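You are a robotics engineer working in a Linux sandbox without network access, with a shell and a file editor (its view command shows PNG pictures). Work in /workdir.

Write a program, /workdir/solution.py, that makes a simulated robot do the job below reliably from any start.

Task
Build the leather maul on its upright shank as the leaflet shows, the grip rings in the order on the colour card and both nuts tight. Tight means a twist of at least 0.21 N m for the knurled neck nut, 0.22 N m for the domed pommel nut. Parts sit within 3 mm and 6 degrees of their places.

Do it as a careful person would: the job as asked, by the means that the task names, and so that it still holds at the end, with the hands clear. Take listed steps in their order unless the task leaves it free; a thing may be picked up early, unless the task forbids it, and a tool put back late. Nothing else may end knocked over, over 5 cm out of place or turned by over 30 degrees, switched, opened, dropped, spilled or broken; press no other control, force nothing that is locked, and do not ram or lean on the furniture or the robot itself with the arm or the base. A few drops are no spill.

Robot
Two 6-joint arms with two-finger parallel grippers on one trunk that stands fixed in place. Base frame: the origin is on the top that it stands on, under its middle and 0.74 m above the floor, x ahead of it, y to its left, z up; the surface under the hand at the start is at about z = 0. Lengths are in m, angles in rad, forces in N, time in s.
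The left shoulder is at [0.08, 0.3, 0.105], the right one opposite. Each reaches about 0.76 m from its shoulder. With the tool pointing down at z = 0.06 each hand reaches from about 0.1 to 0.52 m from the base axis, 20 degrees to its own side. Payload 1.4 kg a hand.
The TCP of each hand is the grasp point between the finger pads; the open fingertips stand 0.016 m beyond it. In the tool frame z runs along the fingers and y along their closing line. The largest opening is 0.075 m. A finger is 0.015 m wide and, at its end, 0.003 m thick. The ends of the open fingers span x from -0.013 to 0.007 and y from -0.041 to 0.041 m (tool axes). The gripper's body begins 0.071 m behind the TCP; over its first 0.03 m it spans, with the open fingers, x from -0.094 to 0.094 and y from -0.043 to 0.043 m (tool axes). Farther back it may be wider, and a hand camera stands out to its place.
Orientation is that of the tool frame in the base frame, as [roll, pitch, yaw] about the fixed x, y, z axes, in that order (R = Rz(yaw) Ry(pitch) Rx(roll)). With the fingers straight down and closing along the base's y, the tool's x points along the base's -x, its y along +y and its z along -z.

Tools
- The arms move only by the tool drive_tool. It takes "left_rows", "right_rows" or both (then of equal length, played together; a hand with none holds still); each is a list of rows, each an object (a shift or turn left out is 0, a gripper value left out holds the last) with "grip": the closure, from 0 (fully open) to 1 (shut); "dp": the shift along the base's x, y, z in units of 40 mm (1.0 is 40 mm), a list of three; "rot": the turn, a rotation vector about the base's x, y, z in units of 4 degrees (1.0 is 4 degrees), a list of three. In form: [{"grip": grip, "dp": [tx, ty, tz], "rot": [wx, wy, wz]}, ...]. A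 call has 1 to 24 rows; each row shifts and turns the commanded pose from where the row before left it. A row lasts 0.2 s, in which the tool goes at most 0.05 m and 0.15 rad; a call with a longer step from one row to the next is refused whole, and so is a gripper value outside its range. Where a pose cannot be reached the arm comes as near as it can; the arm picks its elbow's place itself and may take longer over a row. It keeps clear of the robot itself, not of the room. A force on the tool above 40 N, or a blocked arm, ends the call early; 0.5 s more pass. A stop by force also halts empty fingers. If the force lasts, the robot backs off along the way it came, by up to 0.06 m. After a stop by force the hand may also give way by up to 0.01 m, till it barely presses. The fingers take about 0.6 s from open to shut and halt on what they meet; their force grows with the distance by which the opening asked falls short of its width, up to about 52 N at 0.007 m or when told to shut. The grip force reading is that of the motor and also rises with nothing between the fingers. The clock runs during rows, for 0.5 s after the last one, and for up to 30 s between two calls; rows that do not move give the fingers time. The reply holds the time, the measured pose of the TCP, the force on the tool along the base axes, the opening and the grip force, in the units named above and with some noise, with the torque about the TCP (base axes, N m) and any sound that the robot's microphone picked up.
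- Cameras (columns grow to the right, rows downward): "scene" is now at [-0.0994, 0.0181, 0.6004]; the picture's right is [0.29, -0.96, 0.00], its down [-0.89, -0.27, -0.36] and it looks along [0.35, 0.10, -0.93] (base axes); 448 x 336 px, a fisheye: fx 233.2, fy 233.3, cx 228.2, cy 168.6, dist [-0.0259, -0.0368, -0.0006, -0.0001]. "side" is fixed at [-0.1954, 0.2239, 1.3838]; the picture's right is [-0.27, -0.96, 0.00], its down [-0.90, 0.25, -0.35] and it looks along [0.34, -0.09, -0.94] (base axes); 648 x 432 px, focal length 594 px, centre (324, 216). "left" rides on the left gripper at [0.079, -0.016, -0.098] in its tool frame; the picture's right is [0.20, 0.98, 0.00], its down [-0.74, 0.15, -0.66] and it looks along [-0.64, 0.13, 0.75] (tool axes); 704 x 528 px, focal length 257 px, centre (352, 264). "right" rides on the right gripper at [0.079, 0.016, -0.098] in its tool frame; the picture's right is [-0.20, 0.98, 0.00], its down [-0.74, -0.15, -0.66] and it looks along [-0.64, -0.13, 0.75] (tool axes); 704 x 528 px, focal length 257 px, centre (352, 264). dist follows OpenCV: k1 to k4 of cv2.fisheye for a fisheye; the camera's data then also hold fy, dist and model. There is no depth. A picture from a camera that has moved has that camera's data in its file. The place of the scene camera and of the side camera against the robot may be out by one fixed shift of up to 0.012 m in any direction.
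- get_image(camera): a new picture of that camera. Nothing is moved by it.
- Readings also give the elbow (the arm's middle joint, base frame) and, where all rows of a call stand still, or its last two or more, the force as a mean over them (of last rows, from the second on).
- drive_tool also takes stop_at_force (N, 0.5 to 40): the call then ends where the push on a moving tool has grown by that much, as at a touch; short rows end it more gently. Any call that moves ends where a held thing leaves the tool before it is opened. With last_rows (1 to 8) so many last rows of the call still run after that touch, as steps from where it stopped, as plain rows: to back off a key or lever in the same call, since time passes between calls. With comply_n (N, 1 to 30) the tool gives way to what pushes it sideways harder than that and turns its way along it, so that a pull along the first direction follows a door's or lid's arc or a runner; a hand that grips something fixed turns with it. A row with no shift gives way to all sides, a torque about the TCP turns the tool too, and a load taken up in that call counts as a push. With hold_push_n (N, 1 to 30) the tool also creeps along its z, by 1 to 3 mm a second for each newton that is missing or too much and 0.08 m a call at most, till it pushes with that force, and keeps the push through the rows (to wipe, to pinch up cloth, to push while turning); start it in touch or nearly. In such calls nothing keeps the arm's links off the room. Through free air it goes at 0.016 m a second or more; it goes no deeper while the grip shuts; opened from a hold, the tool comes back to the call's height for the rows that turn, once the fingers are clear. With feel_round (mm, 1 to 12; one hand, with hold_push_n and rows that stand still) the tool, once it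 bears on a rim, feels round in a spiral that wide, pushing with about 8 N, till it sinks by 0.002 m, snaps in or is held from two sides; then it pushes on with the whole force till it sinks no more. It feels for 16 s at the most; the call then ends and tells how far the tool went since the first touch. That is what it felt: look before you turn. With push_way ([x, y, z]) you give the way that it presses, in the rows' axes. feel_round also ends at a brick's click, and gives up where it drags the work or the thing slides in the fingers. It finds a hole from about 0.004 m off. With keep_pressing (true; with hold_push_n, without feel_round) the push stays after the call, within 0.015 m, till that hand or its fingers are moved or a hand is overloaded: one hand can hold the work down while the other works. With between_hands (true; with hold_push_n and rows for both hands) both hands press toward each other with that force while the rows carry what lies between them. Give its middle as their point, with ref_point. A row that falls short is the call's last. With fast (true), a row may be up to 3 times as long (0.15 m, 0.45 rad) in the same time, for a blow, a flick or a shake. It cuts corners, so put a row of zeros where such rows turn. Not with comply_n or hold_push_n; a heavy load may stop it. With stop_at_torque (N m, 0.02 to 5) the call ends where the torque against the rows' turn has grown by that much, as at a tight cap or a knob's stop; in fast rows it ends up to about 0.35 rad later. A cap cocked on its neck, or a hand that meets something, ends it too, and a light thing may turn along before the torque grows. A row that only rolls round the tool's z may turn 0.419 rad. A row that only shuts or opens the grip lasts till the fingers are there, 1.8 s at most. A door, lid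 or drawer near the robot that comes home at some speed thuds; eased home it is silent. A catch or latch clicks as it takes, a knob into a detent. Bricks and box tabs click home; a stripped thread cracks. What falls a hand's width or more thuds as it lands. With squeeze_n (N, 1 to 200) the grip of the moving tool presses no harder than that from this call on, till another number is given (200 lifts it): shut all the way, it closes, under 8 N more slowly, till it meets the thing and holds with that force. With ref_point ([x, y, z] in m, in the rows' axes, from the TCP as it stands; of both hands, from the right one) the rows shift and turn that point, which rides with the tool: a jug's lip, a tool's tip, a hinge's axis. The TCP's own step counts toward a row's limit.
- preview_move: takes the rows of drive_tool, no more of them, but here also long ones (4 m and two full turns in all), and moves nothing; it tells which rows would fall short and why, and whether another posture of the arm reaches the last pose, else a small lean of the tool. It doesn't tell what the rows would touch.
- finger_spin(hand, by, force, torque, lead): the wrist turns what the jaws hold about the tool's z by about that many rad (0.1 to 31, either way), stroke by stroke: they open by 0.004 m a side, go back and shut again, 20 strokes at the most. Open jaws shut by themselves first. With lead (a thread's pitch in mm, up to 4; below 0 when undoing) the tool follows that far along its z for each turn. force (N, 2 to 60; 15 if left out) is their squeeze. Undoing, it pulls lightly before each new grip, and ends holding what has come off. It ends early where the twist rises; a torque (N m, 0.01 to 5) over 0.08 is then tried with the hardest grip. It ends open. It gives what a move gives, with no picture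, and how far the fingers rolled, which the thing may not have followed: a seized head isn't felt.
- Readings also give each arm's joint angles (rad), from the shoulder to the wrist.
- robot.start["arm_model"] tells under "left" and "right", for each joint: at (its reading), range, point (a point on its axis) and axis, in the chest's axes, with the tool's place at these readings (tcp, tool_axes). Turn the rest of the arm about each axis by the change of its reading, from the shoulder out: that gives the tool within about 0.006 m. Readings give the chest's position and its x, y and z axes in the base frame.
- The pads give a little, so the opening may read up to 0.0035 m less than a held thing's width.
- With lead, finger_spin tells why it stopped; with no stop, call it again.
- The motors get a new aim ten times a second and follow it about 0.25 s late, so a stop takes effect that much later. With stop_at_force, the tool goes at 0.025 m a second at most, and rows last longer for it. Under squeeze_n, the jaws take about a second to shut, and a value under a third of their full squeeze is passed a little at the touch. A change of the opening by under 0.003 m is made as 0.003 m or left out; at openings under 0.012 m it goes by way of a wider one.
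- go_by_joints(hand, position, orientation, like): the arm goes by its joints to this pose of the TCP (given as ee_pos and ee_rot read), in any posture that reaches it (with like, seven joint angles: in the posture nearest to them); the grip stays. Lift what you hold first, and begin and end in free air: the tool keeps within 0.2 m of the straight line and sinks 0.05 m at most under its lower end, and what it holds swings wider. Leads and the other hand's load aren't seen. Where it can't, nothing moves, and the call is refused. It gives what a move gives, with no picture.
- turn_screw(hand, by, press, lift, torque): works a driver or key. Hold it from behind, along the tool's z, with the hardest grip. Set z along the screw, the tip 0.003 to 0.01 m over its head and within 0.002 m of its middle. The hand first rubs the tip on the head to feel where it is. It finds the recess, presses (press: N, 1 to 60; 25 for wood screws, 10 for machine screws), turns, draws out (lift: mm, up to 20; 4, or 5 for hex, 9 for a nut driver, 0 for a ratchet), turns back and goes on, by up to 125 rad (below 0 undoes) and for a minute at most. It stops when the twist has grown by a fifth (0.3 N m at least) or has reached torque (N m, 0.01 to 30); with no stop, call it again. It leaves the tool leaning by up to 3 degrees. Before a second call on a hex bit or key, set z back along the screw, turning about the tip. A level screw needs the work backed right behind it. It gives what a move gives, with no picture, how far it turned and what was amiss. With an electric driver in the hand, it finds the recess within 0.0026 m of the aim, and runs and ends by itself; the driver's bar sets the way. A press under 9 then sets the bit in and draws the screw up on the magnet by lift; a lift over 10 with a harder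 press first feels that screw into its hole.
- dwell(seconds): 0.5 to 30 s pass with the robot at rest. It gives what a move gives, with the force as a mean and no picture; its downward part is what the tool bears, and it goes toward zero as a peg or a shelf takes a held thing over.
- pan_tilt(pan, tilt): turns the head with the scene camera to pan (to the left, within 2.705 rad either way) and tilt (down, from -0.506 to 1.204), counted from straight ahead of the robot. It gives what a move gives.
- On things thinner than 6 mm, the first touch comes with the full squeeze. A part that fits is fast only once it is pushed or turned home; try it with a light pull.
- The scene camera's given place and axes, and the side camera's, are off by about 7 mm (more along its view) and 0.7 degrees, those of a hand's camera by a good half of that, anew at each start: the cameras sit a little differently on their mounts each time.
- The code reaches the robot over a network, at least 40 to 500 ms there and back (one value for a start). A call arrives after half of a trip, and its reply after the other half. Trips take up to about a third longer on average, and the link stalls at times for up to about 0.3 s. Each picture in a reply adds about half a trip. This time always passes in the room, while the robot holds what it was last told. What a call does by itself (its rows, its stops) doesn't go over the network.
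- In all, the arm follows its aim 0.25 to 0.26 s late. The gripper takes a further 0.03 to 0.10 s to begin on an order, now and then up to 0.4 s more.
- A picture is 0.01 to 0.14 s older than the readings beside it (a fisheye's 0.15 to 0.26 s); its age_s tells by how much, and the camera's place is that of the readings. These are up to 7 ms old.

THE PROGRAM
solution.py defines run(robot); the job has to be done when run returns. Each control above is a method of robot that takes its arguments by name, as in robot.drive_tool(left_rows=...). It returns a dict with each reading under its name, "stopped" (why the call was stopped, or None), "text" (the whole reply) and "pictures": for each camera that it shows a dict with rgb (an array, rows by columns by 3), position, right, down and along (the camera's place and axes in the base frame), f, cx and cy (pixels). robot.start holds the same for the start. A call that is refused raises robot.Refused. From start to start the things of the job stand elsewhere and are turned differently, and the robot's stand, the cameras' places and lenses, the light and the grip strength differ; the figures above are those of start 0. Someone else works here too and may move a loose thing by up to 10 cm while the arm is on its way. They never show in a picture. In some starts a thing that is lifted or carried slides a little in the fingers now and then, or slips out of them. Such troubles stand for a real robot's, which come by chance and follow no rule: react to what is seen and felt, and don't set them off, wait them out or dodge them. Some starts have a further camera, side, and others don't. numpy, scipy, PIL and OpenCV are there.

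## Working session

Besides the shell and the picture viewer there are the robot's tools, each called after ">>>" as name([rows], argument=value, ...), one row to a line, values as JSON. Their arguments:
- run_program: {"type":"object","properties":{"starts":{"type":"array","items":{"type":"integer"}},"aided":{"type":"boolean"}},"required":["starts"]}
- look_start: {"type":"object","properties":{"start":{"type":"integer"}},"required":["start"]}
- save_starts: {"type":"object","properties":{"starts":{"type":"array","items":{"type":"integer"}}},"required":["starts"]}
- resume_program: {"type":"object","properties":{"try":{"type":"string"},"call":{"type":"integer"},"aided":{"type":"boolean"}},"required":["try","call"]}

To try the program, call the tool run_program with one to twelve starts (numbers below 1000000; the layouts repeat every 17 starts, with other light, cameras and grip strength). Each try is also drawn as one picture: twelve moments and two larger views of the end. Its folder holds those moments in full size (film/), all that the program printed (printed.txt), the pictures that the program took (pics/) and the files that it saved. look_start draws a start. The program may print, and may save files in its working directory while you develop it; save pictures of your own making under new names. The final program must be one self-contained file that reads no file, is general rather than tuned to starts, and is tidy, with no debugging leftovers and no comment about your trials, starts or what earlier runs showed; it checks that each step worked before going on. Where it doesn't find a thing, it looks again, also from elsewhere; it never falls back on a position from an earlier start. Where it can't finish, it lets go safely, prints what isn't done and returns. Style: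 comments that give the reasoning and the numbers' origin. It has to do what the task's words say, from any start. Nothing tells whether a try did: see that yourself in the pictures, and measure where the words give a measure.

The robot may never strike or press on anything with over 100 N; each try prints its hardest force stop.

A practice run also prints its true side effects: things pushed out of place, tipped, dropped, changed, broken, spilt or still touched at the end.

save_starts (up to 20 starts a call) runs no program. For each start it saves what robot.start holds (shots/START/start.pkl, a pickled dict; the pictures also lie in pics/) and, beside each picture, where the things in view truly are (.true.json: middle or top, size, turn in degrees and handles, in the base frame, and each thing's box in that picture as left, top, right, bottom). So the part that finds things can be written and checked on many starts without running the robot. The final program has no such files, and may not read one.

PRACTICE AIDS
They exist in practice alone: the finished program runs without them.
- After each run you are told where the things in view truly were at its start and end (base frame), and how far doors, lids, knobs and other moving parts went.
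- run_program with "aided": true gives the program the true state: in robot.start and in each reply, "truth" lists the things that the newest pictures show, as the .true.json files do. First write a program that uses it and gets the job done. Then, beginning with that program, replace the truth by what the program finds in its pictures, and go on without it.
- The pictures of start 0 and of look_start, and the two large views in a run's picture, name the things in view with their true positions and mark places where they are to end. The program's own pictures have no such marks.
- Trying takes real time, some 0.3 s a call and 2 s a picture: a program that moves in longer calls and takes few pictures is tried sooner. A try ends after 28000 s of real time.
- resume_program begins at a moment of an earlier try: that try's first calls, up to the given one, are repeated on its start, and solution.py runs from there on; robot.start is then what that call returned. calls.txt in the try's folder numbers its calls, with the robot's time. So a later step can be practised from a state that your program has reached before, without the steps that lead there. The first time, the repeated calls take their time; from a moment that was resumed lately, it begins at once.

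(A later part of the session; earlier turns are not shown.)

```bash
cd /workdir/src; export OMP_NUM_THREADS=1; for r in 231 233 238; do echo == $r; grep -E "\] take |TRUE along|TROUBLE" ../runs/055_start$r/notes.txt | cut -c1-135 | head -34; done
```

```text
== 231
[124s #60] take head left -4 55 off [ 0.54 -0.58  0.55] map [ 0.18 -0.14]
[146s #78]    TRUE along,side,up [0.76 0.64 5.  ] tilt 0 model up 4.998
[195s #110] take wide washer right 65 35 off [-0.26  2.13  6.08] map [ 0.13 -0.01]
[214s #125]    TRUE along,side,up [ 1.64 -3.8   7.  ] tilt 1 model up 7.531
[244s #142] take neck nut left -9 35 off [-0.16 -0.12  0.72] map [-0.04  0.1 ]
[265s #157]    TRUE along,side,up [0.   0.01 6.  ] tilt 0 model up 6.237
[570s #333] take ring left -66 35 off [-0.45 -0.36  0.79] map [-0.21  0.28]
[591s #349]    TRUE along,side,up [0.   0.01 7.  ] tilt 0 model up 6.886
[621s #368] take ring left -22 35 off [-0.2  -0.29  0.57] map [-0.21 -0.74]
[642s #385]    TRUE along,side,up [-0.11 -1.42  6.  ] tilt 1 model up 5.447
[660s #400]    TRUE along,side,up [0. 0. 7.] tilt 1 model up 6.545
[689s #420] take ring left -4 35 off [-0.1   0.63  1.1 ] map [ 0.66 -1.64]
[707s #435]    TRUE along,side,up [-0.11 -1.4   6.  ] tilt 0 model up 5.839
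[735s #453] take ring left 14 35 off [0.68 0.35 1.69] map [-0.55 -0.16]
[755s #469]    TRUE along,side,up [-0.76 -0.64  8.  ] tilt 0 model up 6.127
[788s #488] take ring right 58 35 off [0.52 0.49 6.95] map [0.35 0.36]
[788s #488] TROUBLE the fingers do not get down beside the ring
[809s #498] take ring left -33 35 off [ 0.38 -0.12  1.31] map [0.08 0.14]
[831s #517]    TRUE along,side,up [ 0.   -0.01  7.  ] tilt 1 model up 6.352
[860s #537] take ring left -85 35 off [ 0.14 -0.45  0.61] map [-0.07  0.08]
[886s #554]    TRUE along,side,up [0. 0. 5.] tilt 0 model up 5.761
[917s #572] take ring right 53 35 off [-0.7   0.79  6.67] map [ 0.08 -0.07]
[917s #572] TROUBLE the fingers do not get down beside the ring
[935s #581] take ring right 74 35 off [-0.62  0.67  6.26] map [ 0.38 -0.54]
[954s #597]    TRUE along,side,up [ 0.86 -4.39  7.  ] tilt 1 model up 7.26
[971s #611]    TRUE along,side,up [ 1.04 -3.    7.  ] tilt 1 model up 6.525
[985s #623]    TRUE along,side,up [-1.75 -2.65  7.  ] tilt 1 model up 6.414
[990s #625] TROUBLE the ring does not go on the shank
[1115s #679] take ring left -62 35 off [ 0.14 -0.51  0.92] map [ 1.23 -0.04]
[1131s #690]    TRUE along,side,up [0. 0. 6.] tilt 0 model up 6.232
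[1151s #703] take ring left -56 35 off [-0.12 -0.6   1.35] map [ 0.03 -0.37]
[1172s #716]    TRUE along,side,up [0.   0.01 6.  ] tilt 0 model up 5.862
[1203s #734] take ring right 130 40 off [0.15 0.48 7.12] map [ 3.82 -1.27]
[1203s #734] TROUBLE the fingers do not get down beside the ring
== 233
[116s #59] take head left -22 55 off [ 0.44 -0.45 -0.26] map [ 0.06 -0.06]
[134s #74]    TRUE along,side,up [-1.35 -1.46  5.  ] tilt 0 model up 5.808
[172s #100] take wide washer left 29 35 off [0.03 0.07 0.74] map [-0.13 -0.4 ]
[193s #118]    TRUE along,side,up [ 0.06 -1.41  5.  ] tilt 1 model up 5.935
[224s #136] take neck nut right 72 30 off [-0.37 -1.28  6.74] map [0.12 0.01]
[224s #136] TROUBLE the fingers do not get down beside the neck nut
[251s #149] take neck nut right 51 30 off [-0.05  1.53  6.11] map [0.06 0.28]
[271s #165]    TRUE along,side,up [-0.11 -1.41  5.  ] tilt 1 model up 6.024
[574s #334] take ring right 33 30 off [0.59 1.33 6.55] map [-0.1  -0.12]
[574s #334] TROUBLE the fingers do not get down beside the ring
[595s #344] take ring right 12 30 off [1.19 0.29 5.58] map [-0.18  0.21]
[614s #359]    TRUE along,side,up [-0.86 -2.06  5.  ] tilt 1 model up 5.003
[638s #375] take ring right 16 30 off [ 0.52 -0.42  6.24] map [-0.48  0.99]
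[657s #390]    TRUE along,side,up [-0.87 -2.06  6.  ] tilt 1 model up 6.07
[682s #407] take ring right 40 30 off [-0.71 -0.19  5.9 ] map [-0.22 -0.06]
[704s #423]    TRUE along,side,up [-0.22 -2.82  6.  ] tilt 1 model up 6.007
[718s #434]    TRUE along,side,up [-0.87 -2.05  5.  ] tilt 1 model up 5.509
[730s #443]    TRUE along,side,up [-0.21 -2.83  6.  ] tilt 1 model up 6.41
[735s #445] TROUBLE the ring does not go on the shank
[832s #489] take ring left -78 35 off [-0.34 -0.56  1.48] map [ 0.01 -0.04]
[851s #504]    TRUE along,side,up [-1.41 -0.06  6.  ] tilt 1 model up 6.051
[882s #525] take ring left -24 35 off [-0.86 -0.19  2.49] map [-0.35 -0.5 ]
[899s #540]    TRUE along,side,up [ 0.74 -0.67  8.  ] tilt 0 model up 7.556
[925s #559] take ring left -18 35 off [ 0.34 -0.08  2.3 ] map [-0.01 -0.05]
[942s #574]    TRUE along,side,up [-0.62 -2.15  7.  ] tilt 0 model up 5.751
[967s #590] take ring right -45 -35 off [ 1.09 -0.93  5.8 ] map [ 0.77 -1.79]
[1005s #611] take ring right -92 30 off [ 0.23 -0.05  5.9 ] map [-0.15  0.08]
[1028s #626]    TRUE along,side,up [ 0.54 -2.16  6.  ] tilt 2 model up 6.06
[1044s #641]    TRUE along,side,up [-0.87 -2.06  6.  ] tilt 2 model up 6.292
[1061s #655]    TRUE along,side,up [-0.86 -2.07  6.  ] tilt 2 model up 5.676
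[1065s #657] TROUBLE the ring does not go on the shank
[1156s #697] take ring right -72 30 off [ 1.02 -0.42  5.88] map [-1.34  1.25]
[1178s #712]    TRUE along,side,up [ 0.8  -2.68  7.  ] tilt 1 model up 6.9
[1191s #724]    TRUE along,side,up [-0.55 -3.12  6.  ] tilt 2 model up 6.176
== 238
[139s #64] take head right 60 55 off [ 0.64  0.12 -0.16] map [2.62 2.91]
[157s #77]    TRUE along,side,up [ 1.53 -2.59  7.  ] tilt 0 model up 5.822
[257s #130] take wide washer left 55 30 off [ 0.14 -0.22  1.99] map [-0.04 -0.09]
[286s #147]    TRUE along,side,up [ 0.   -0.01  8.  ] tilt 0 model up 7.057
[313s #164] take neck nut right 51 30 off [-0.07 -0.14  9.47] map [-0.02 -0.12]
[313s #164] TROUBLE the fingers do not get down beside the neck nut
[345s #180] take neck nut left -68 35 off [ 0.49 -0.89  1.37] map [ 0.11 -0.  ]
[364s #192]    TRUE along,side,up [ 0.09 -1.41  7.  ] tilt 0 model up 6.265
[680s #363] take ring right -15 30 off [-0.83 -0.05  8.68] map [0.57 2.27]
[680s #363] TROUBLE the fingers do not get down beside the ring
[704s #376] take ring right 41 30 off [-0.67  0.29  8.94] map [ 0.12 -0.04]
[704s #376] TROUBLE the fingers do not get down beside the ring
[721s #386] take ring right -36 30 off [ 0.24 -1.03  8.3 ] map [-0.53  0.55]
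[721s #386] TROUBLE the fingers do not get down beside the ring
[741s #397] take ring left -70 30 off [ 0.07 -0.08  0.59] map [-0.01  0.04]
[759s #409]    TRUE along,side,up [ 0.08 -1.41  6.  ] tilt 0 model up 5.819
[785s #426] take ring right 55 30 off [-0.22 -0.4   7.29] map [0.03 0.02]
[785s #426] TROUBLE the fingers do not get down beside the ring
[810s #439] take ring left -17 35 off [-0.54  0.59  1.89] map [0.12 0.23]
[829s #452]    TRUE along,side,up [0. 0. 6.] tilt 1 model up 5.737
[853s #467] take ring right 50 30 off [-1.06  1.74  7.66] map [ 0.93 -0.35]
[853s #467] TROUBLE the fingers do not get down beside the ring
[875s #477] take ring right 71 30 off [-0.53  1.54  7.45] map [ 0.52 -0.21]
[875s #477] TROUBLE the fingers do not get down beside the ring
[899s #488] take ring left -65 35 off [-1.44 -0.34  1.43] map [-0.97 -0.74]
[919s #502]    TRUE along,side,up [ 0.   -0.01  6.  ] tilt 0 model up 6.057
[943s #517] take ring right -15 30 off [-0.31  0.15  7.29] map [0.24 0.85]
[943s #517] TROUBLE the fingers do not get down beside the ring
[964s #529] take ring right 41 30 off [-0.61  0.25  7.82] map [-0.03 -1.58]
[964s #529] TROUBLE the fingers do not get down beside the ring
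[981s #539] take ring right -36 30 off [ 0.27 -0.21  8.05] map [-0.42  0.26]
[981s #539] TROUBLE the fingers do not get down beside the ring
[998s #548] take ring right 62 30 off [0.39 0.35 7.66] map [-0.89 -1.57]
[998s #548] TROUBLE the fingers do not get down beside the ring
```

```bash
cd /workdir/src; sed -n 88,262p p4_map.py
```

```text
    def __init__(self, start):
        super().__init__(start)
        self.landmarks = []               # the things, and those that have since left their place
        self.swatches = {camera: [] for camera in (None, *self.arms)}
        self.white = self.colours = None  # the card's paper, and the colour of each part in ORDER
        self.looks = {arm: 0 for arm in self.arms}
        self.fingers = {arm: [] for arm in self.arms}      # corners in tool axes, and rays to them

    def view(self, picture, arm=None):
        return View(picture, arm, self.swatches[arm])

    def add(self, thing):
        self.things.append(thing)
        self.landmarks.append(thing)

    def outlines(self, view):
        """Shape, centre, fit and score of the round things in a picture that stand on free table."""
        found = []
        for score, size, start in view.round_things():
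            if score < 0.45 or self.box_distance(at_height(start, 0)) < 0.006:
                continue
            if any(norm(start - place) < shape.radius + 0.7 * size.radius for shape, place in found):
                continue
            fits = []
            for shape in [HEAD] if size is HEAD else [RING, WIDE_WASHER]:
                centre, fit = view.fit(shape, start)
                # The fit takes the range from the size; for a true part that agrees with the table's.
                size_error = abs(np.log(norm(centre - view.p) / norm(start - view.p)))
                if fit > 0.35 and size_error < 0.25 and view.shows(view.outline(shape.points + centre)[1], 0).all():
                    fits.append((fit - 2 * size_error, shape, centre, fit))
            if fits:
                _, shape, centre, fit = max(fits, key=lambda item: item[0])
                found.append((shape, start))
                yield shape, centre, fit, score

    def add_overview(self, view):
        """The head's camera is too coarse to tell parts apart, but shows where to look."""
        for shape, centre, fit, _ in self.outlines(view):
            place = view.p + (centre - view.p) * (view.p[2] - shape.middle) / (view.p[2] - centre[2])
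            if fit > 0.5 and self.distance(place[None])[0] > 0.02:
                self.add(Thing(place[:2], shape, 0.04))

    def add_fingers(self, view):
        rays = [(view.arm.finger(side)[0], view.finger_ray(side)) for side in (1, -1)]
        if all(ray is not None for _, ray in rays):
            self.fingers[view.arm] = rays
            self.adjust()

    def bare(self, view):
        """How much each point of the NET shows as table; -1 where the view does not tell."""
        framed, rays = view.arm.frames(view.q, NET.reshape(-1, 3))
        return np.where((framed & (norm(rays) < 0.5)).reshape(NET.shape[:2]), view.value(view.table, NET), -1)

    def stray(self, bares, shape):
        """Where something of this size and not on the map lies, or None: a spot that none of two or more
        views shows as table, with table or known things all round it. Fallen parts score 0.7, blemishes 0.4."""
        bare, space = np.max(bares, 0).clip(0), self.distance(NET)
        covered = (1 - bare) * (np.sum(np.array(bares) >= 0, 0) > 1) * (space > 0.004)
        circle = abs(norm(NET[:41, :41] - NET[20, 20]) - shape.bulk - 0.008) < 0.004
        explained = np.maximum(bare, 0.8 * (space < 0.004))
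        around = cv2.filter2D(explained, -1, circle / circle.sum(), borderType=cv2.BORDER_CONSTANT)
        score = cv2.GaussianBlur(covered, (0, 0), shape.radius / 0.012) * around ** 2 * (space > 0.008)
        note('stray', score.max(), NET.reshape(-1, 3)[score.argmax(), :2])  # dev
        return NET.reshape(-1, 3)[score.argmax(), :2] if score.max() > 0.5 else None

    def fallen(self, views, shape, xy, reach):
        """How well a part within reach of xy fits the views (0 to 1), its centre and its axis. It may lie
        flat, on top of another, lean on something or stand on edge. A thing known at xy may be this part."""
        skip = next((t for t in self.things if norm(t.xy - xy) < 0.02), None)
        # A part that does not show whole in two of the views may have this one lying on it.
        covered = [t.xy for t in self.things
                   if sum(np.array_equal(s.q, view.q) for s in t.sightings for view in views) < 2]
        posts = self.posts(skip)
        posts[[any(np.array_equal(post[:2], place) for place in covered) for post in posts], 2] = 0.004
        poses = [(np.eye(3), 0), (np.eye(3), RING.height)]
        for tilt, span, step in (25, 360, 45), (90, 180 if shape.bore else 360, 15):
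            poses += [(R, 0) for R in turn(2, self.plate.yaw + np.arange(0, span, step) * DEG) @ turn(1, tilt * DEG)]

        def fits(middle, step, count, slack):
            spots = at_height(middle[:2] + step * grid(*[np.arange(-count, count + 1)] * 2), 0)
            free = np.minimum(cylinder_distance(spots, posts), self.box_distance(spots, self.plate)) > 0.5 * shape.radius
            at_plate, on_plate = (self.plate.distance(spots) <= limit for limit in (shape.radius, 0))
            shown = np.array([view.arm.frames(view.q, spots)[0] for view in views])
            shown &= [self.distance(sight_lines(view.p, spots + 0.01 * UP, 0.03), skip).min(0) > 0 for view in views]
            # It takes three views to be sure. A part on the plate scores 0.5 or more, its bare corners up to 0.32.
            weights = shown / np.maximum(shown.sum(0), 3) * free * (1 - 0.45 * at_plate)
            shifts = at_height(spots - spots[0], PLATE[2] * on_plate)
            for R, raised in poses:
                points = shape.points @ R.T
                centre = at_height(spots[0], raised - points[:, 2].min())
                # The steel nut's side mirrors the table, so only its top stands out.
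                points = points[shape.points[:, 2] > 0] if shape is NECK_NUT and R[2, 2] > 0.5 else points
                scores = (weights * [view.stands_out(centre + points, shifts, slack) for view in views]).sum(0)
                yield from ((scores[k], centre + shifts[k], R[:, 2]) for k in np.argsort(-scores)[:40])

        likely = []
        for _, centre, _ in sorted(fits(xy, 0.0025, round(reach / 0.0025), 0.0035), key=lambda fit: -fit[0]):
            if len(likely) < 5 and all(norm(centre[:2] - other[:2]) > 0.02 for other in likely):
                likely.append(centre)
        return max((fit for centre in likely for fit in fits(centre, 0.001, 4, 0.0007)), key=lambda fit: fit[0])

    def missing(self, first):
        """The shapes from `first` on in ORDER for which no thing is known."""
        return [shape for shape, thing in zip(ORDER[first:], self.assign(first)) if not thing]

    def read_card(self, view):
        """Take the rings' colours from the card; False if its stripes do not all show cleanly."""
        near = np.r_[self.card.xy, self.card.yaw] + grid(*[np.linspace(-1, 1, 21)] * 2, [-0.04, 0, 0.04]) * [0.02, 0.02, 1]
        pose = best_pose([view], stripes_template(0.003), near)[0]
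        nearer = pose + grid(*[np.linspace(-1, 1, 7)] * 3) * [0.002, 0.002, 0.03]
        pose, score = best_pose([view], stripes_template(0.0015), nearer)
        card = Sign(pose[:2], pose[2], CARD_SIZE)
        across = STRIPE_MIDDLE + np.linspace(-0.024, 0.024, 13)
        stripes = sample(view.tone, view.project(card.face(across, STRIPES[:, None])))
        paper = np.median(sample(view.tone, view.project(card.face(0.05, STRIPES))), 0)
        colours = np.median(stripes, 1)
        uneven = np.percentile(contrast(stripes, colours[:, None]), 80, axis=1).max()
        note('card', score, uneven, colours - paper)  # dev
        if score < 0.5 or uneven > 0.15:
            return False
        self.white = chroma(paper) - view.table_colour
        self.colours = [None, BRASS, STEEL, *(colours - paper), BRASS, BRASS]
        return True

    def assign(self, first):
        """The thing for each place in ORDER from `first` on; None where none fits."""
        things = [t for t in self.things if t.sightings]
        costs = np.full((len(ORDER) - first, len(things) + len(ORDER)), 25.0)
        for j, thing in enumerate(things):
            colour = thing.typical(lambda s: s.colour) - self.white
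            costs[:, j] = [thing.unlike(shape) + unlike_colour(colour, shape, wanted)
                           for shape, wanted in zip(ORDER[first:], self.colours[first:])]
        chosen = [things[j] if j < len(things) else None for j in linear_sum_assignment(costs)[1]]
        self.costs = costs[linear_sum_assignment(costs)]  # dev
        for shape, thing in zip(ORDER[first:], chosen):
            if thing:
                thing.shape, thing.known = shape, True
        return chosen

    def choices(self, index):
        """The things that may take this place: its own, and those for later rings of its colour."""
        def alike(k):
            return ORDER[k] is ORDER[index] is RING and contrast(self.colours[k], self.colours[index]) < 0.3

        return [thing for k, thing in enumerate(self.assign(index), index) if thing and (k == index or alike(k))]

    def match(self, view, sightings):
        """The thing that each sighting shows, or None. Until an arm is calibrated its camera is
        turned by an unknown few degrees, so the turn that explains the most is taken."""
        things = [None] * len(sightings)
        if not sightings or not self.things:
            return things
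        doubt = max(5 * 0.6 ** self.looks[view.arm], 0.4) * DEG
        turns = grid(*[np.linspace(-2, 2, 15)] * 3)
        rays = np.array([s.ray for s in sightings]) @ np.swapaxes(rot(turns * doubt) @ view.R, 1, 2)
        rises = np.array([[t.shape.height * s.level for t in self.things] for s in sightings])
        toward = at_height(np.array([[t.xy for t in self.things]] * len(sightings)), rises) - view.p
        vague = np.array([0.002 if t.sightings else 0.008 for t in self.things])
        miss = norm(rays[:, :, None] - unit(toward)) / np.hypot(0.35 * doubt, vague / norm(toward))
        best = miss[np.argmax(np.exp(-0.5 * miss.min(2) ** 2).sum(1) - 0.15 * (turns ** 2).sum(1))]
        for i, j in zip(*linear_sum_assignment(np.minimum(best, 2.5))):
            if best[i, j] < 2.5:
                things[i] = self.things[j]
        return things

    def add_look(self, view):
        """Take in a hand's picture; returns the things seen in it."""
        outlines = list(self.outlines(view))
        sightings = [Sighting(view, *outline[:3]) for outline in outlines]
        things = self.match(view, sightings)
        for sighting, thing in zip(sightings, things):
            if thing:
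                thing.sightings.append(sighting)
        self.looks[view.arm] += sum(map(bool, things)) >= 3
```

```bash
cd /workdir; ls; ls src | head -100; ls runs 2>/dev/null | tail -30; df -h /workdir | tail -1
```

```text
dev
pics
runs
shots
solution.py
src
start0
view
__pycache__
build.py
calls.py
chk.py
chk1.py
ck.py
collect.py
crops.py
data.py
dev_note.py
drops.py
dry.py
dumps.py
e1.py
e2.py
fcases.py
fix1.py
fix10.py
fix11.py
fix12.py
fix13.py
fix14.py
fix15.py
fix2.py
fix3.py
fix4.py
fix5.py
fix6.py
fix7.py
fix8.py
fix9.py
g4.py
g5.py
g6.py
guard.py
guard2.py
guard3.py
moved.py
p0_head.txt
p1_arm.py
p2_room.py
p3_see.py
p4_map.py
p5_move.py
p6_look.py
p7_job.py
replay.py
resume.py
sub.py
t1.py
t10.py
t11.py
t12.py
t13.py
t14.py
t15.py
t16.py
t17.py
t18.py
t19.py
t2.py
t20.py
t21.py
t22.py
t23.py
t24.py
t25.py
t26.py
t27.py
t27b.py
t28.py
t29.py
t3.py
t30.py
t31.py
t32.py
t33.py
t34.py
t35.py
t36.py
t37.py
t38.py
t39.py
t4.py
t40.py
t41.py
t42.py
t43.py
t44.py
t45.py
t46.py
t47.py
t48.py
t49.py
t5.py
t50.py
t51.py
t52.py
t53.py
t54.py
051_start219
051_start220
051_start221
051_start222
051_start223
051_start224
051_start225
051_start226
051_start227
051_start228
051_start229
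051_start230
052_start220
052_start221
052_start225
052_start229
053_start213
054_start213
055_start231
055_start232
055_start233
055_start234
055_start235
055_start236
055_start237
055_start238
055_start239
055_start240
055_start241
055_start242
/dev/vda        252G  6.3G   75G   8% /
```

```bash
cd /workdir/src; cat p0_head.txt; cat p1_arm.py
```

```text
"""Builds the leather maul on its upright shank.

1. The head's camera finds shank, card and leaflet. Each hand then photographs the parts from
   several sides, which gives their places and, with them, how each arm truly stands.
2. The rings' order is read from the colour card; the parts are told apart by size and colour.
3. Each part is taken at a slant, lined up over the shank's tip by both hand cameras, let down
   the rod and seen to sit on its seat. The nuts are run down and tightened by swinging the hand
   round the shank.
4. After a fault the hands are cleared, the part is looked for afresh, and the step is repeated.

Lengths are in m and angles in rad, in the base frame, unless something else is said.
"""

import cv2
import numpy as np
from scipy.ndimage import maximum_filter
from scipy.optimize import linear_sum_assignment
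from scipy.spatial.distance import cdist
from scipy.spatial.transform import Rotation

UP = np.array([0.0, 0.0, 1.0])
DEG = np.pi / 180
from dev_note import note, checkpoint, dump, dump_seat, true_state, true_nut, flip_test  # dev


class Trouble(Exception):
    """A step that did not work; the text says which."""


# ---------------------------------------------------------------------------- geometry

def norm(v):
    return np.linalg.norm(v, axis=-1)


def unit(v):
    return v / np.maximum(norm(v), 1e-12)[..., None]


def rot(vector):
    return Rotation.from_rotvec(vector).as_matrix()


def rotvec(R):
    return Rotation.from_matrix(R).as_rotvec()


def turn(axis, angle):
    """Rotations about x, y or z (0, 1, 2) for an array of angles."""
    i, j = (axis + 1) % 3, (axis + 2) % 3
    R = np.zeros(np.shape(angle) + (3, 3))
    R[..., axis, axis] = 1
    R[..., i, i] = R[..., j, j] = np.cos(angle)
    R[..., j, i] = np.sin(angle)
    R[..., i, j] = -R[..., j, i]
    return R


def aim(yaw, pitch):
    """Tool axes with the closing line level and the fingers `pitch` up from straight down,
    leaning toward the compass direction `yaw`."""
    return turn(2, yaw) @ turn(1, np.pi - pitch)


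def at_height(xy, z):
    xy = np.asarray(xy)[..., :2]
    return np.concatenate([xy, np.zeros(xy.shape[:-1] + (1,)) + np.asarray(z)[..., None]], -1)


def grid(*axes):
    return np.stack(np.meshgrid(*axes, indexing="ij"), -1).reshape(-1, len(axes))


COMPASS = turn(2, np.arange(16) * np.pi / 8)[..., 0]      # level directions all round


def picture_pose(picture):
    axes = np.array([picture["right"], picture["down"], picture["along"]]).T
    return np.array(picture["position"], float), Rotation.from_matrix(axes).as_matrix()


# ---------------------------------------------------------------------------- one arm

# Balls that cover the gripper, as x, y, z, radius in tool axes: the data sheet's spans, and
# the rest as the two hands' cameras show it. A finger's y counts from its pad.
FINGER_BALLS = np.array([[-0.003, 0.002, 0.010, 0.009], [-0.005, 0.004, -0.006, 0.012],
                         [-0.012, 0.008, -0.028, 0.017], [-0.008, 0.013, -0.058, 0.019],
                         [-0.045, 0.013, -0.058, 0.024], [-0.081, 0.016, -0.061, 0.014]])
BODY_BALLS = np.array([[-0.019, 0.022, -0.092, 0.028], [-0.019, -0.022, -0.092, 0.028],
                       [-0.069, 0.022, -0.092, 0.028], [-0.069, -0.022, -0.092, 0.028],
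                       [-0.078, 0.0, -0.084, 0.020], [-0.078, 0.0, -0.102, 0.019],
                       [-0.044, 0.0, -0.125, 0.036], [-0.044, 0.0, -0.170, 0.055]])
LINK_RADII = [0.040] + [0.045] * 10       # the wrist's motor, then five balls each on forearm and upper arm
FULL_GAP = 0.075
# Corners of the last 36 mm of a finger, from its outline in the hand's own pictures.
FINGER_END = np.array([[5.2, 0.5, 16], [5.2, 3.5, 16], [-7.4, 0.5, 16], [-7.4, 3.5, 16],
                       [-8.2, 0.5, -20], [6.1, 0.5, -20], [6.1, 8.6, -20]]) / 1000


class Arm:
    """Kinematics of one arm, as read and as it truly stands.

    Joint angles q always mean readings. The true pose differs from the read one by degrees
    and centimetres; `errors` describes that and is estimated from the arm's own pictures:
    6 joint offsets, sag per N m of joints 2 to 4, shift (3) and tilt (2) of the foot, and
    shift (3) and turn (3) of the camera on its mount. USUAL and SPREAD are the mean and the
    scatter that such fits give for this make of arm; its foot leans back by a degree.
    """

    USUAL = np.r_[np.zeros(6), 0.06 * DEG, np.zeros(6), -1 * DEG, np.zeros(6)]
    SPREAD = np.r_[np.array([0.7, 1.2, 1.2, 3, 1.5, 3, 0.05, 0.15, 0.35]) * DEG, 0.015, 0.008, 0.006,
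                   [0.45 * DEG] * 2, [0.004] * 3, [0.35 * DEG] * 3]
    AXES = (2, 1, 1, 1, 0, 2)

    def __init__(self, start, hand):
        self.hand = hand
        self.errors = self.USUAL
        self.load = None
        self.opened = FULL_GAP            # how wide the fingers were when they were last open
        self._measure(start["arm_model"][hand], np.array(start["chest position"]))
        self.read(start)
        p, R = self.fk(self.q)
        eye, eye_axes = picture_pose(start["pictures"][hand])
        self.eye, self.eye_axes = R.T @ (eye - p), R.T @ eye_axes
        self.poses = self._free_poses()

    def _measure(self, model, chest):
        """Link vectors, from the maker's model turned back to where the arm stands straight up."""
        used = [i for i, axis in enumerate(model["axis"]) if np.any(axis)]
        axes, points = unit(np.array(model["axis"])[used]), np.array(model["point"])[used] + chest
        tcp = np.array(model["tcp"]) + chest
        straight = np.array([0, 0, 0, 0, np.pi / 2, 0])
        for i in reversed(range(6)):
            R = rot(axes[i] * (straight[i] - model["at"][used[i]]))
            tcp = points[i] + R @ (tcp - points[i])
            points[i + 1:] = points[i] + (points[i + 1:] - points[i]) @ R.T
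            axes[i + 1:] = axes[i + 1:] @ R.T
        sign = np.sign(axes[range(6), self.AXES])
        self.limits = np.sort((np.array(model["range"])[used] - straight[:, None]) * sign[:, None])
        wrist = [points[5, 0], 0, points[4, 2]]
        nodes = np.array([points[0] * [1, 1, 0], *points[1:4], wrist, wrist, tcp])
        nodes[:, 1] = points[0, 1]
        self.foot, self.links = nodes[0], np.diff(nodes, axis=0)

    def _free_poses(self):
        """A fixed spread of postures above the table, to look from and to route through."""
        low = [0.10, -110 * DEG, 0.10, -70 * DEG, -15 * DEG, -20 * DEG]
        high = [0.45, 110 * DEG, 0.40, 70 * DEG, 65 * DEG, 20 * DEG]
        reach, bearing, z, yaw, pitch, roll = np.random.default_rng(0).uniform(low, high, (30000, 6)).T
        p = self.foot + np.c_[reach * np.cos(bearing), reach * np.sin(bearing), z]
        q = self.ik(p, aim(bearing + yaw, pitch) @ turn(2, roll))[0]
        return q[(self.room(q) > 0.12) & self.over_table(q)]

    def over_table(self, q):
        """Whether the hand is well inside the table's edges. Nothing is known of what stands beyond."""
        p = self.fk(q)[0]
        return (abs(p[:, 1]) < 0.52) & (p[:, 0] > 0.08)

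    def read(self, reply):
        R = Rotation.from_euler("xyz", reply[self.hand + "_ee_rot"]).as_matrix()
        self.q = self.ik(np.array(reply[self.hand + "_ee_pos"]), R)[0]
        self.gap = reply[self.hand + "_finger_gap"]
        self.force = np.array(reply[self.hand + "_force"])
        self.torque = np.array(reply[self.hand + "_wrist_torque"])

    def _chain(self, q):
        """Places of foot, joints and TCP, and the tool's axes."""
        R, points = np.eye(3), [self.foot + np.zeros(q.shape[:-1] + (3,))]
        for i, axis in enumerate(self.AXES):
            R = R @ turn(axis, q[..., i])
            points.append(points[-1] + R @ self.links[i])
        return np.stack(points, -2), R

    def fk(self, q):
        points, R = self._chain(q)
        return points[..., -1, :], R

    def ik(self, p, R):
        """Elbow-up joint angles, and the room (rad) left to the nearest limit."""
        wrist = p - R @ self.links[5] - self.foot
        q1 = np.arctan2(wrist[..., 1], wrist[..., 0])
        M = turn(2, -q1) @ R
        lean = np.arctan2(M[..., 0, 2], M[..., 2, 2]) % (2 * np.pi)
        q5 = -np.arcsin(np.clip(M[..., 1, 2], -1, 1))
        q6 = np.arctan2(M[..., 1, 0], M[..., 1, 1])
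        x = norm(wrist[..., :2]) - self.links[0, 0] - self.links[3, 2] * np.sin(lean)
        z = wrist[..., 2] - self.links[0, 2] - self.links[3, 2] * np.cos(lean)
        a, b = norm(self.links[1:3])
        bend = np.arccos(np.clip((x * x + z * z - a * a - b * b) / (2 * a * b), -1, 1))
        q2 = np.arctan2(x, z) - np.arctan2(b * np.sin(bend), a + b * np.cos(bend))
        q3 = bend - np.arctan2(self.links[2, 0], self.links[2, 2])
        q = np.stack([q1, q2, q3, lean - q2 - q3, q5, q6], -1)
        return q, self.room(q)

    def room(self, q):
        # Under 0.55 rad on joint 3 the elbow is nearly straight and the arm steers badly.
        return np.minimum(np.minimum(q - self.limits[:, 0], self.limits[:, 1] - q).min(-1), q[..., 2] - 0.55)

    def outreach(self, q):
        """How far the wrist is in front of the first joint's axis, behind which `ik` does not hold."""
        return sum(turn(1, q[..., 1:i + 1].sum(-1))[..., 0, :] @ self.links[i] for i in range(4))

    def _bend(self, q, errors):
        """True joint angles less read ones. Weights (N m at full lever) are rough guesses for an
        arm of this size; the estimated sag makes up for them."""
        hand = 1.3 * np.sin(q[..., 1:4].sum(-1))
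        forearm = 4.8 * np.sin(q[..., 1:3].sum(-1) + np.arctan2(self.links[2, 0], self.links[2, 2]))
        upper_arm = 8.0 * np.sin(q[..., 1])
        bend = np.zeros(q.shape) + errors[:6]
        bend[..., 1:4] += errors[6:9] * np.stack([hand + forearm + upper_arm, hand + forearm, hand], -1)
        return bend

    def true_foot(self):
        return self.foot + self.errors[9:12]

    def skeleton(self, q, errors=None):
        errors = self.errors if errors is None else errors
        points, R = self._chain(q + self._bend(q, errors))
        tilt = rot([*errors[12:14], 0])
        return self.foot + errors[9:12] + (points - self.foot) @ tilt.T, tilt @ R

    def tool(self, q=None, errors=None):
        """Where the TCP truly is, and the tool's true axes."""
        points, R = self.skeleton(self.q if q is None else q, errors)
        return points[..., -1, :], R

    def camera(self, q=None, errors=None):
        errors = self.errors if errors is None else errors
        p, R = self.tool(q, errors)
        return p + R @ (self.eye + errors[14:17]), R @ rot(errors[17:20]) @ self.eye_axes

    def solve(self, p, R):
        """Readings at which the tool truly stands at p, R, and their room."""
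        tilt = rot([*self.errors[12:14], 0])
        true, room = self.ik(self.foot + (p - self.foot - self.errors[9:12]) @ tilt, tilt.T @ R)
        q = true - self._bend(true - self._bend(true, self.errors), self.errors)
        return q, np.minimum(room + 0.1, self.room(q))

    def frames(self, q, points):
        """Whether the camera at each posture has each point in the part of its picture that the
        fingers leave free, and the lines from the camera to the points."""
        eye, axes = self.camera(q)
        rays = points - eye[..., None, :]
        local = rays @ axes
        across, down = np.moveaxis(local[..., :2] / np.maximum(local[..., 2:], 1e-3), -1, 0)
        return (abs(across) < 1.2) & (down > -0.88) & (down < np.where(abs(across) > 0.7, 0, -0.3)), rays

    def finger(self, side):
        """Corners of a finger's end (side 1 or -1) in tool axes."""
        return (FINGER_END + [0, self.gap / 2, 0]) * [1, side, 1]

    def hand_balls(self, gap):
        """Fingers first, then body, camera and what is carried."""
        finger = FINGER_BALLS + [0, gap / 2, 0, 0]
        # The camera is a cube behind its lens, on a stalk from the wrist; the other hand's pictures show both.
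        camera = self.eye - 0.014 * self.eye_axes[:, 2]
        stalk = np.linspace([-0.02, 0, -0.125, 0.012], [*camera, 0.012], 6)[1:-1]
        balls = [finger, finger * [1, -1, 1, 1], BODY_BALLS, stalk, [[*camera, 0.023]]]
        if self.load:
            balls.append([[*self.load.centre, self.load.shape.bulk]])
        return np.concatenate(balls)

    def balls(self, q=None, gap=None, errors=None):
        """Centres and radii of balls that cover the hand and then the links."""
        q = self.q if q is None else q
        points, R = self.skeleton(q, errors)
        hand = self.hand_balls(self.gap if gap is None else gap)
        along = np.linspace(1, 0.2, 5)[:, None]
        # The motor of joint 5 stands out from the wrist along that joint's axis, to 0.088.
        motor = points[..., 4, :] + 0.065 * unit(np.cross(points[..., 4, :] - points[..., 3, :], turn(2, q[..., 0])[..., 1]))
        centres = [points[..., 6:, :] + hand[:, :3] @ np.swapaxes(R, -1, -2), motor[..., None, :]]
        centres += [points[..., [i], :] * (1 - along) + points[..., [i + 1], :] * along for i in (2, 1)]
        return np.concatenate(centres, -2), np.r_[hand[:, 3], LINK_RADII]
```

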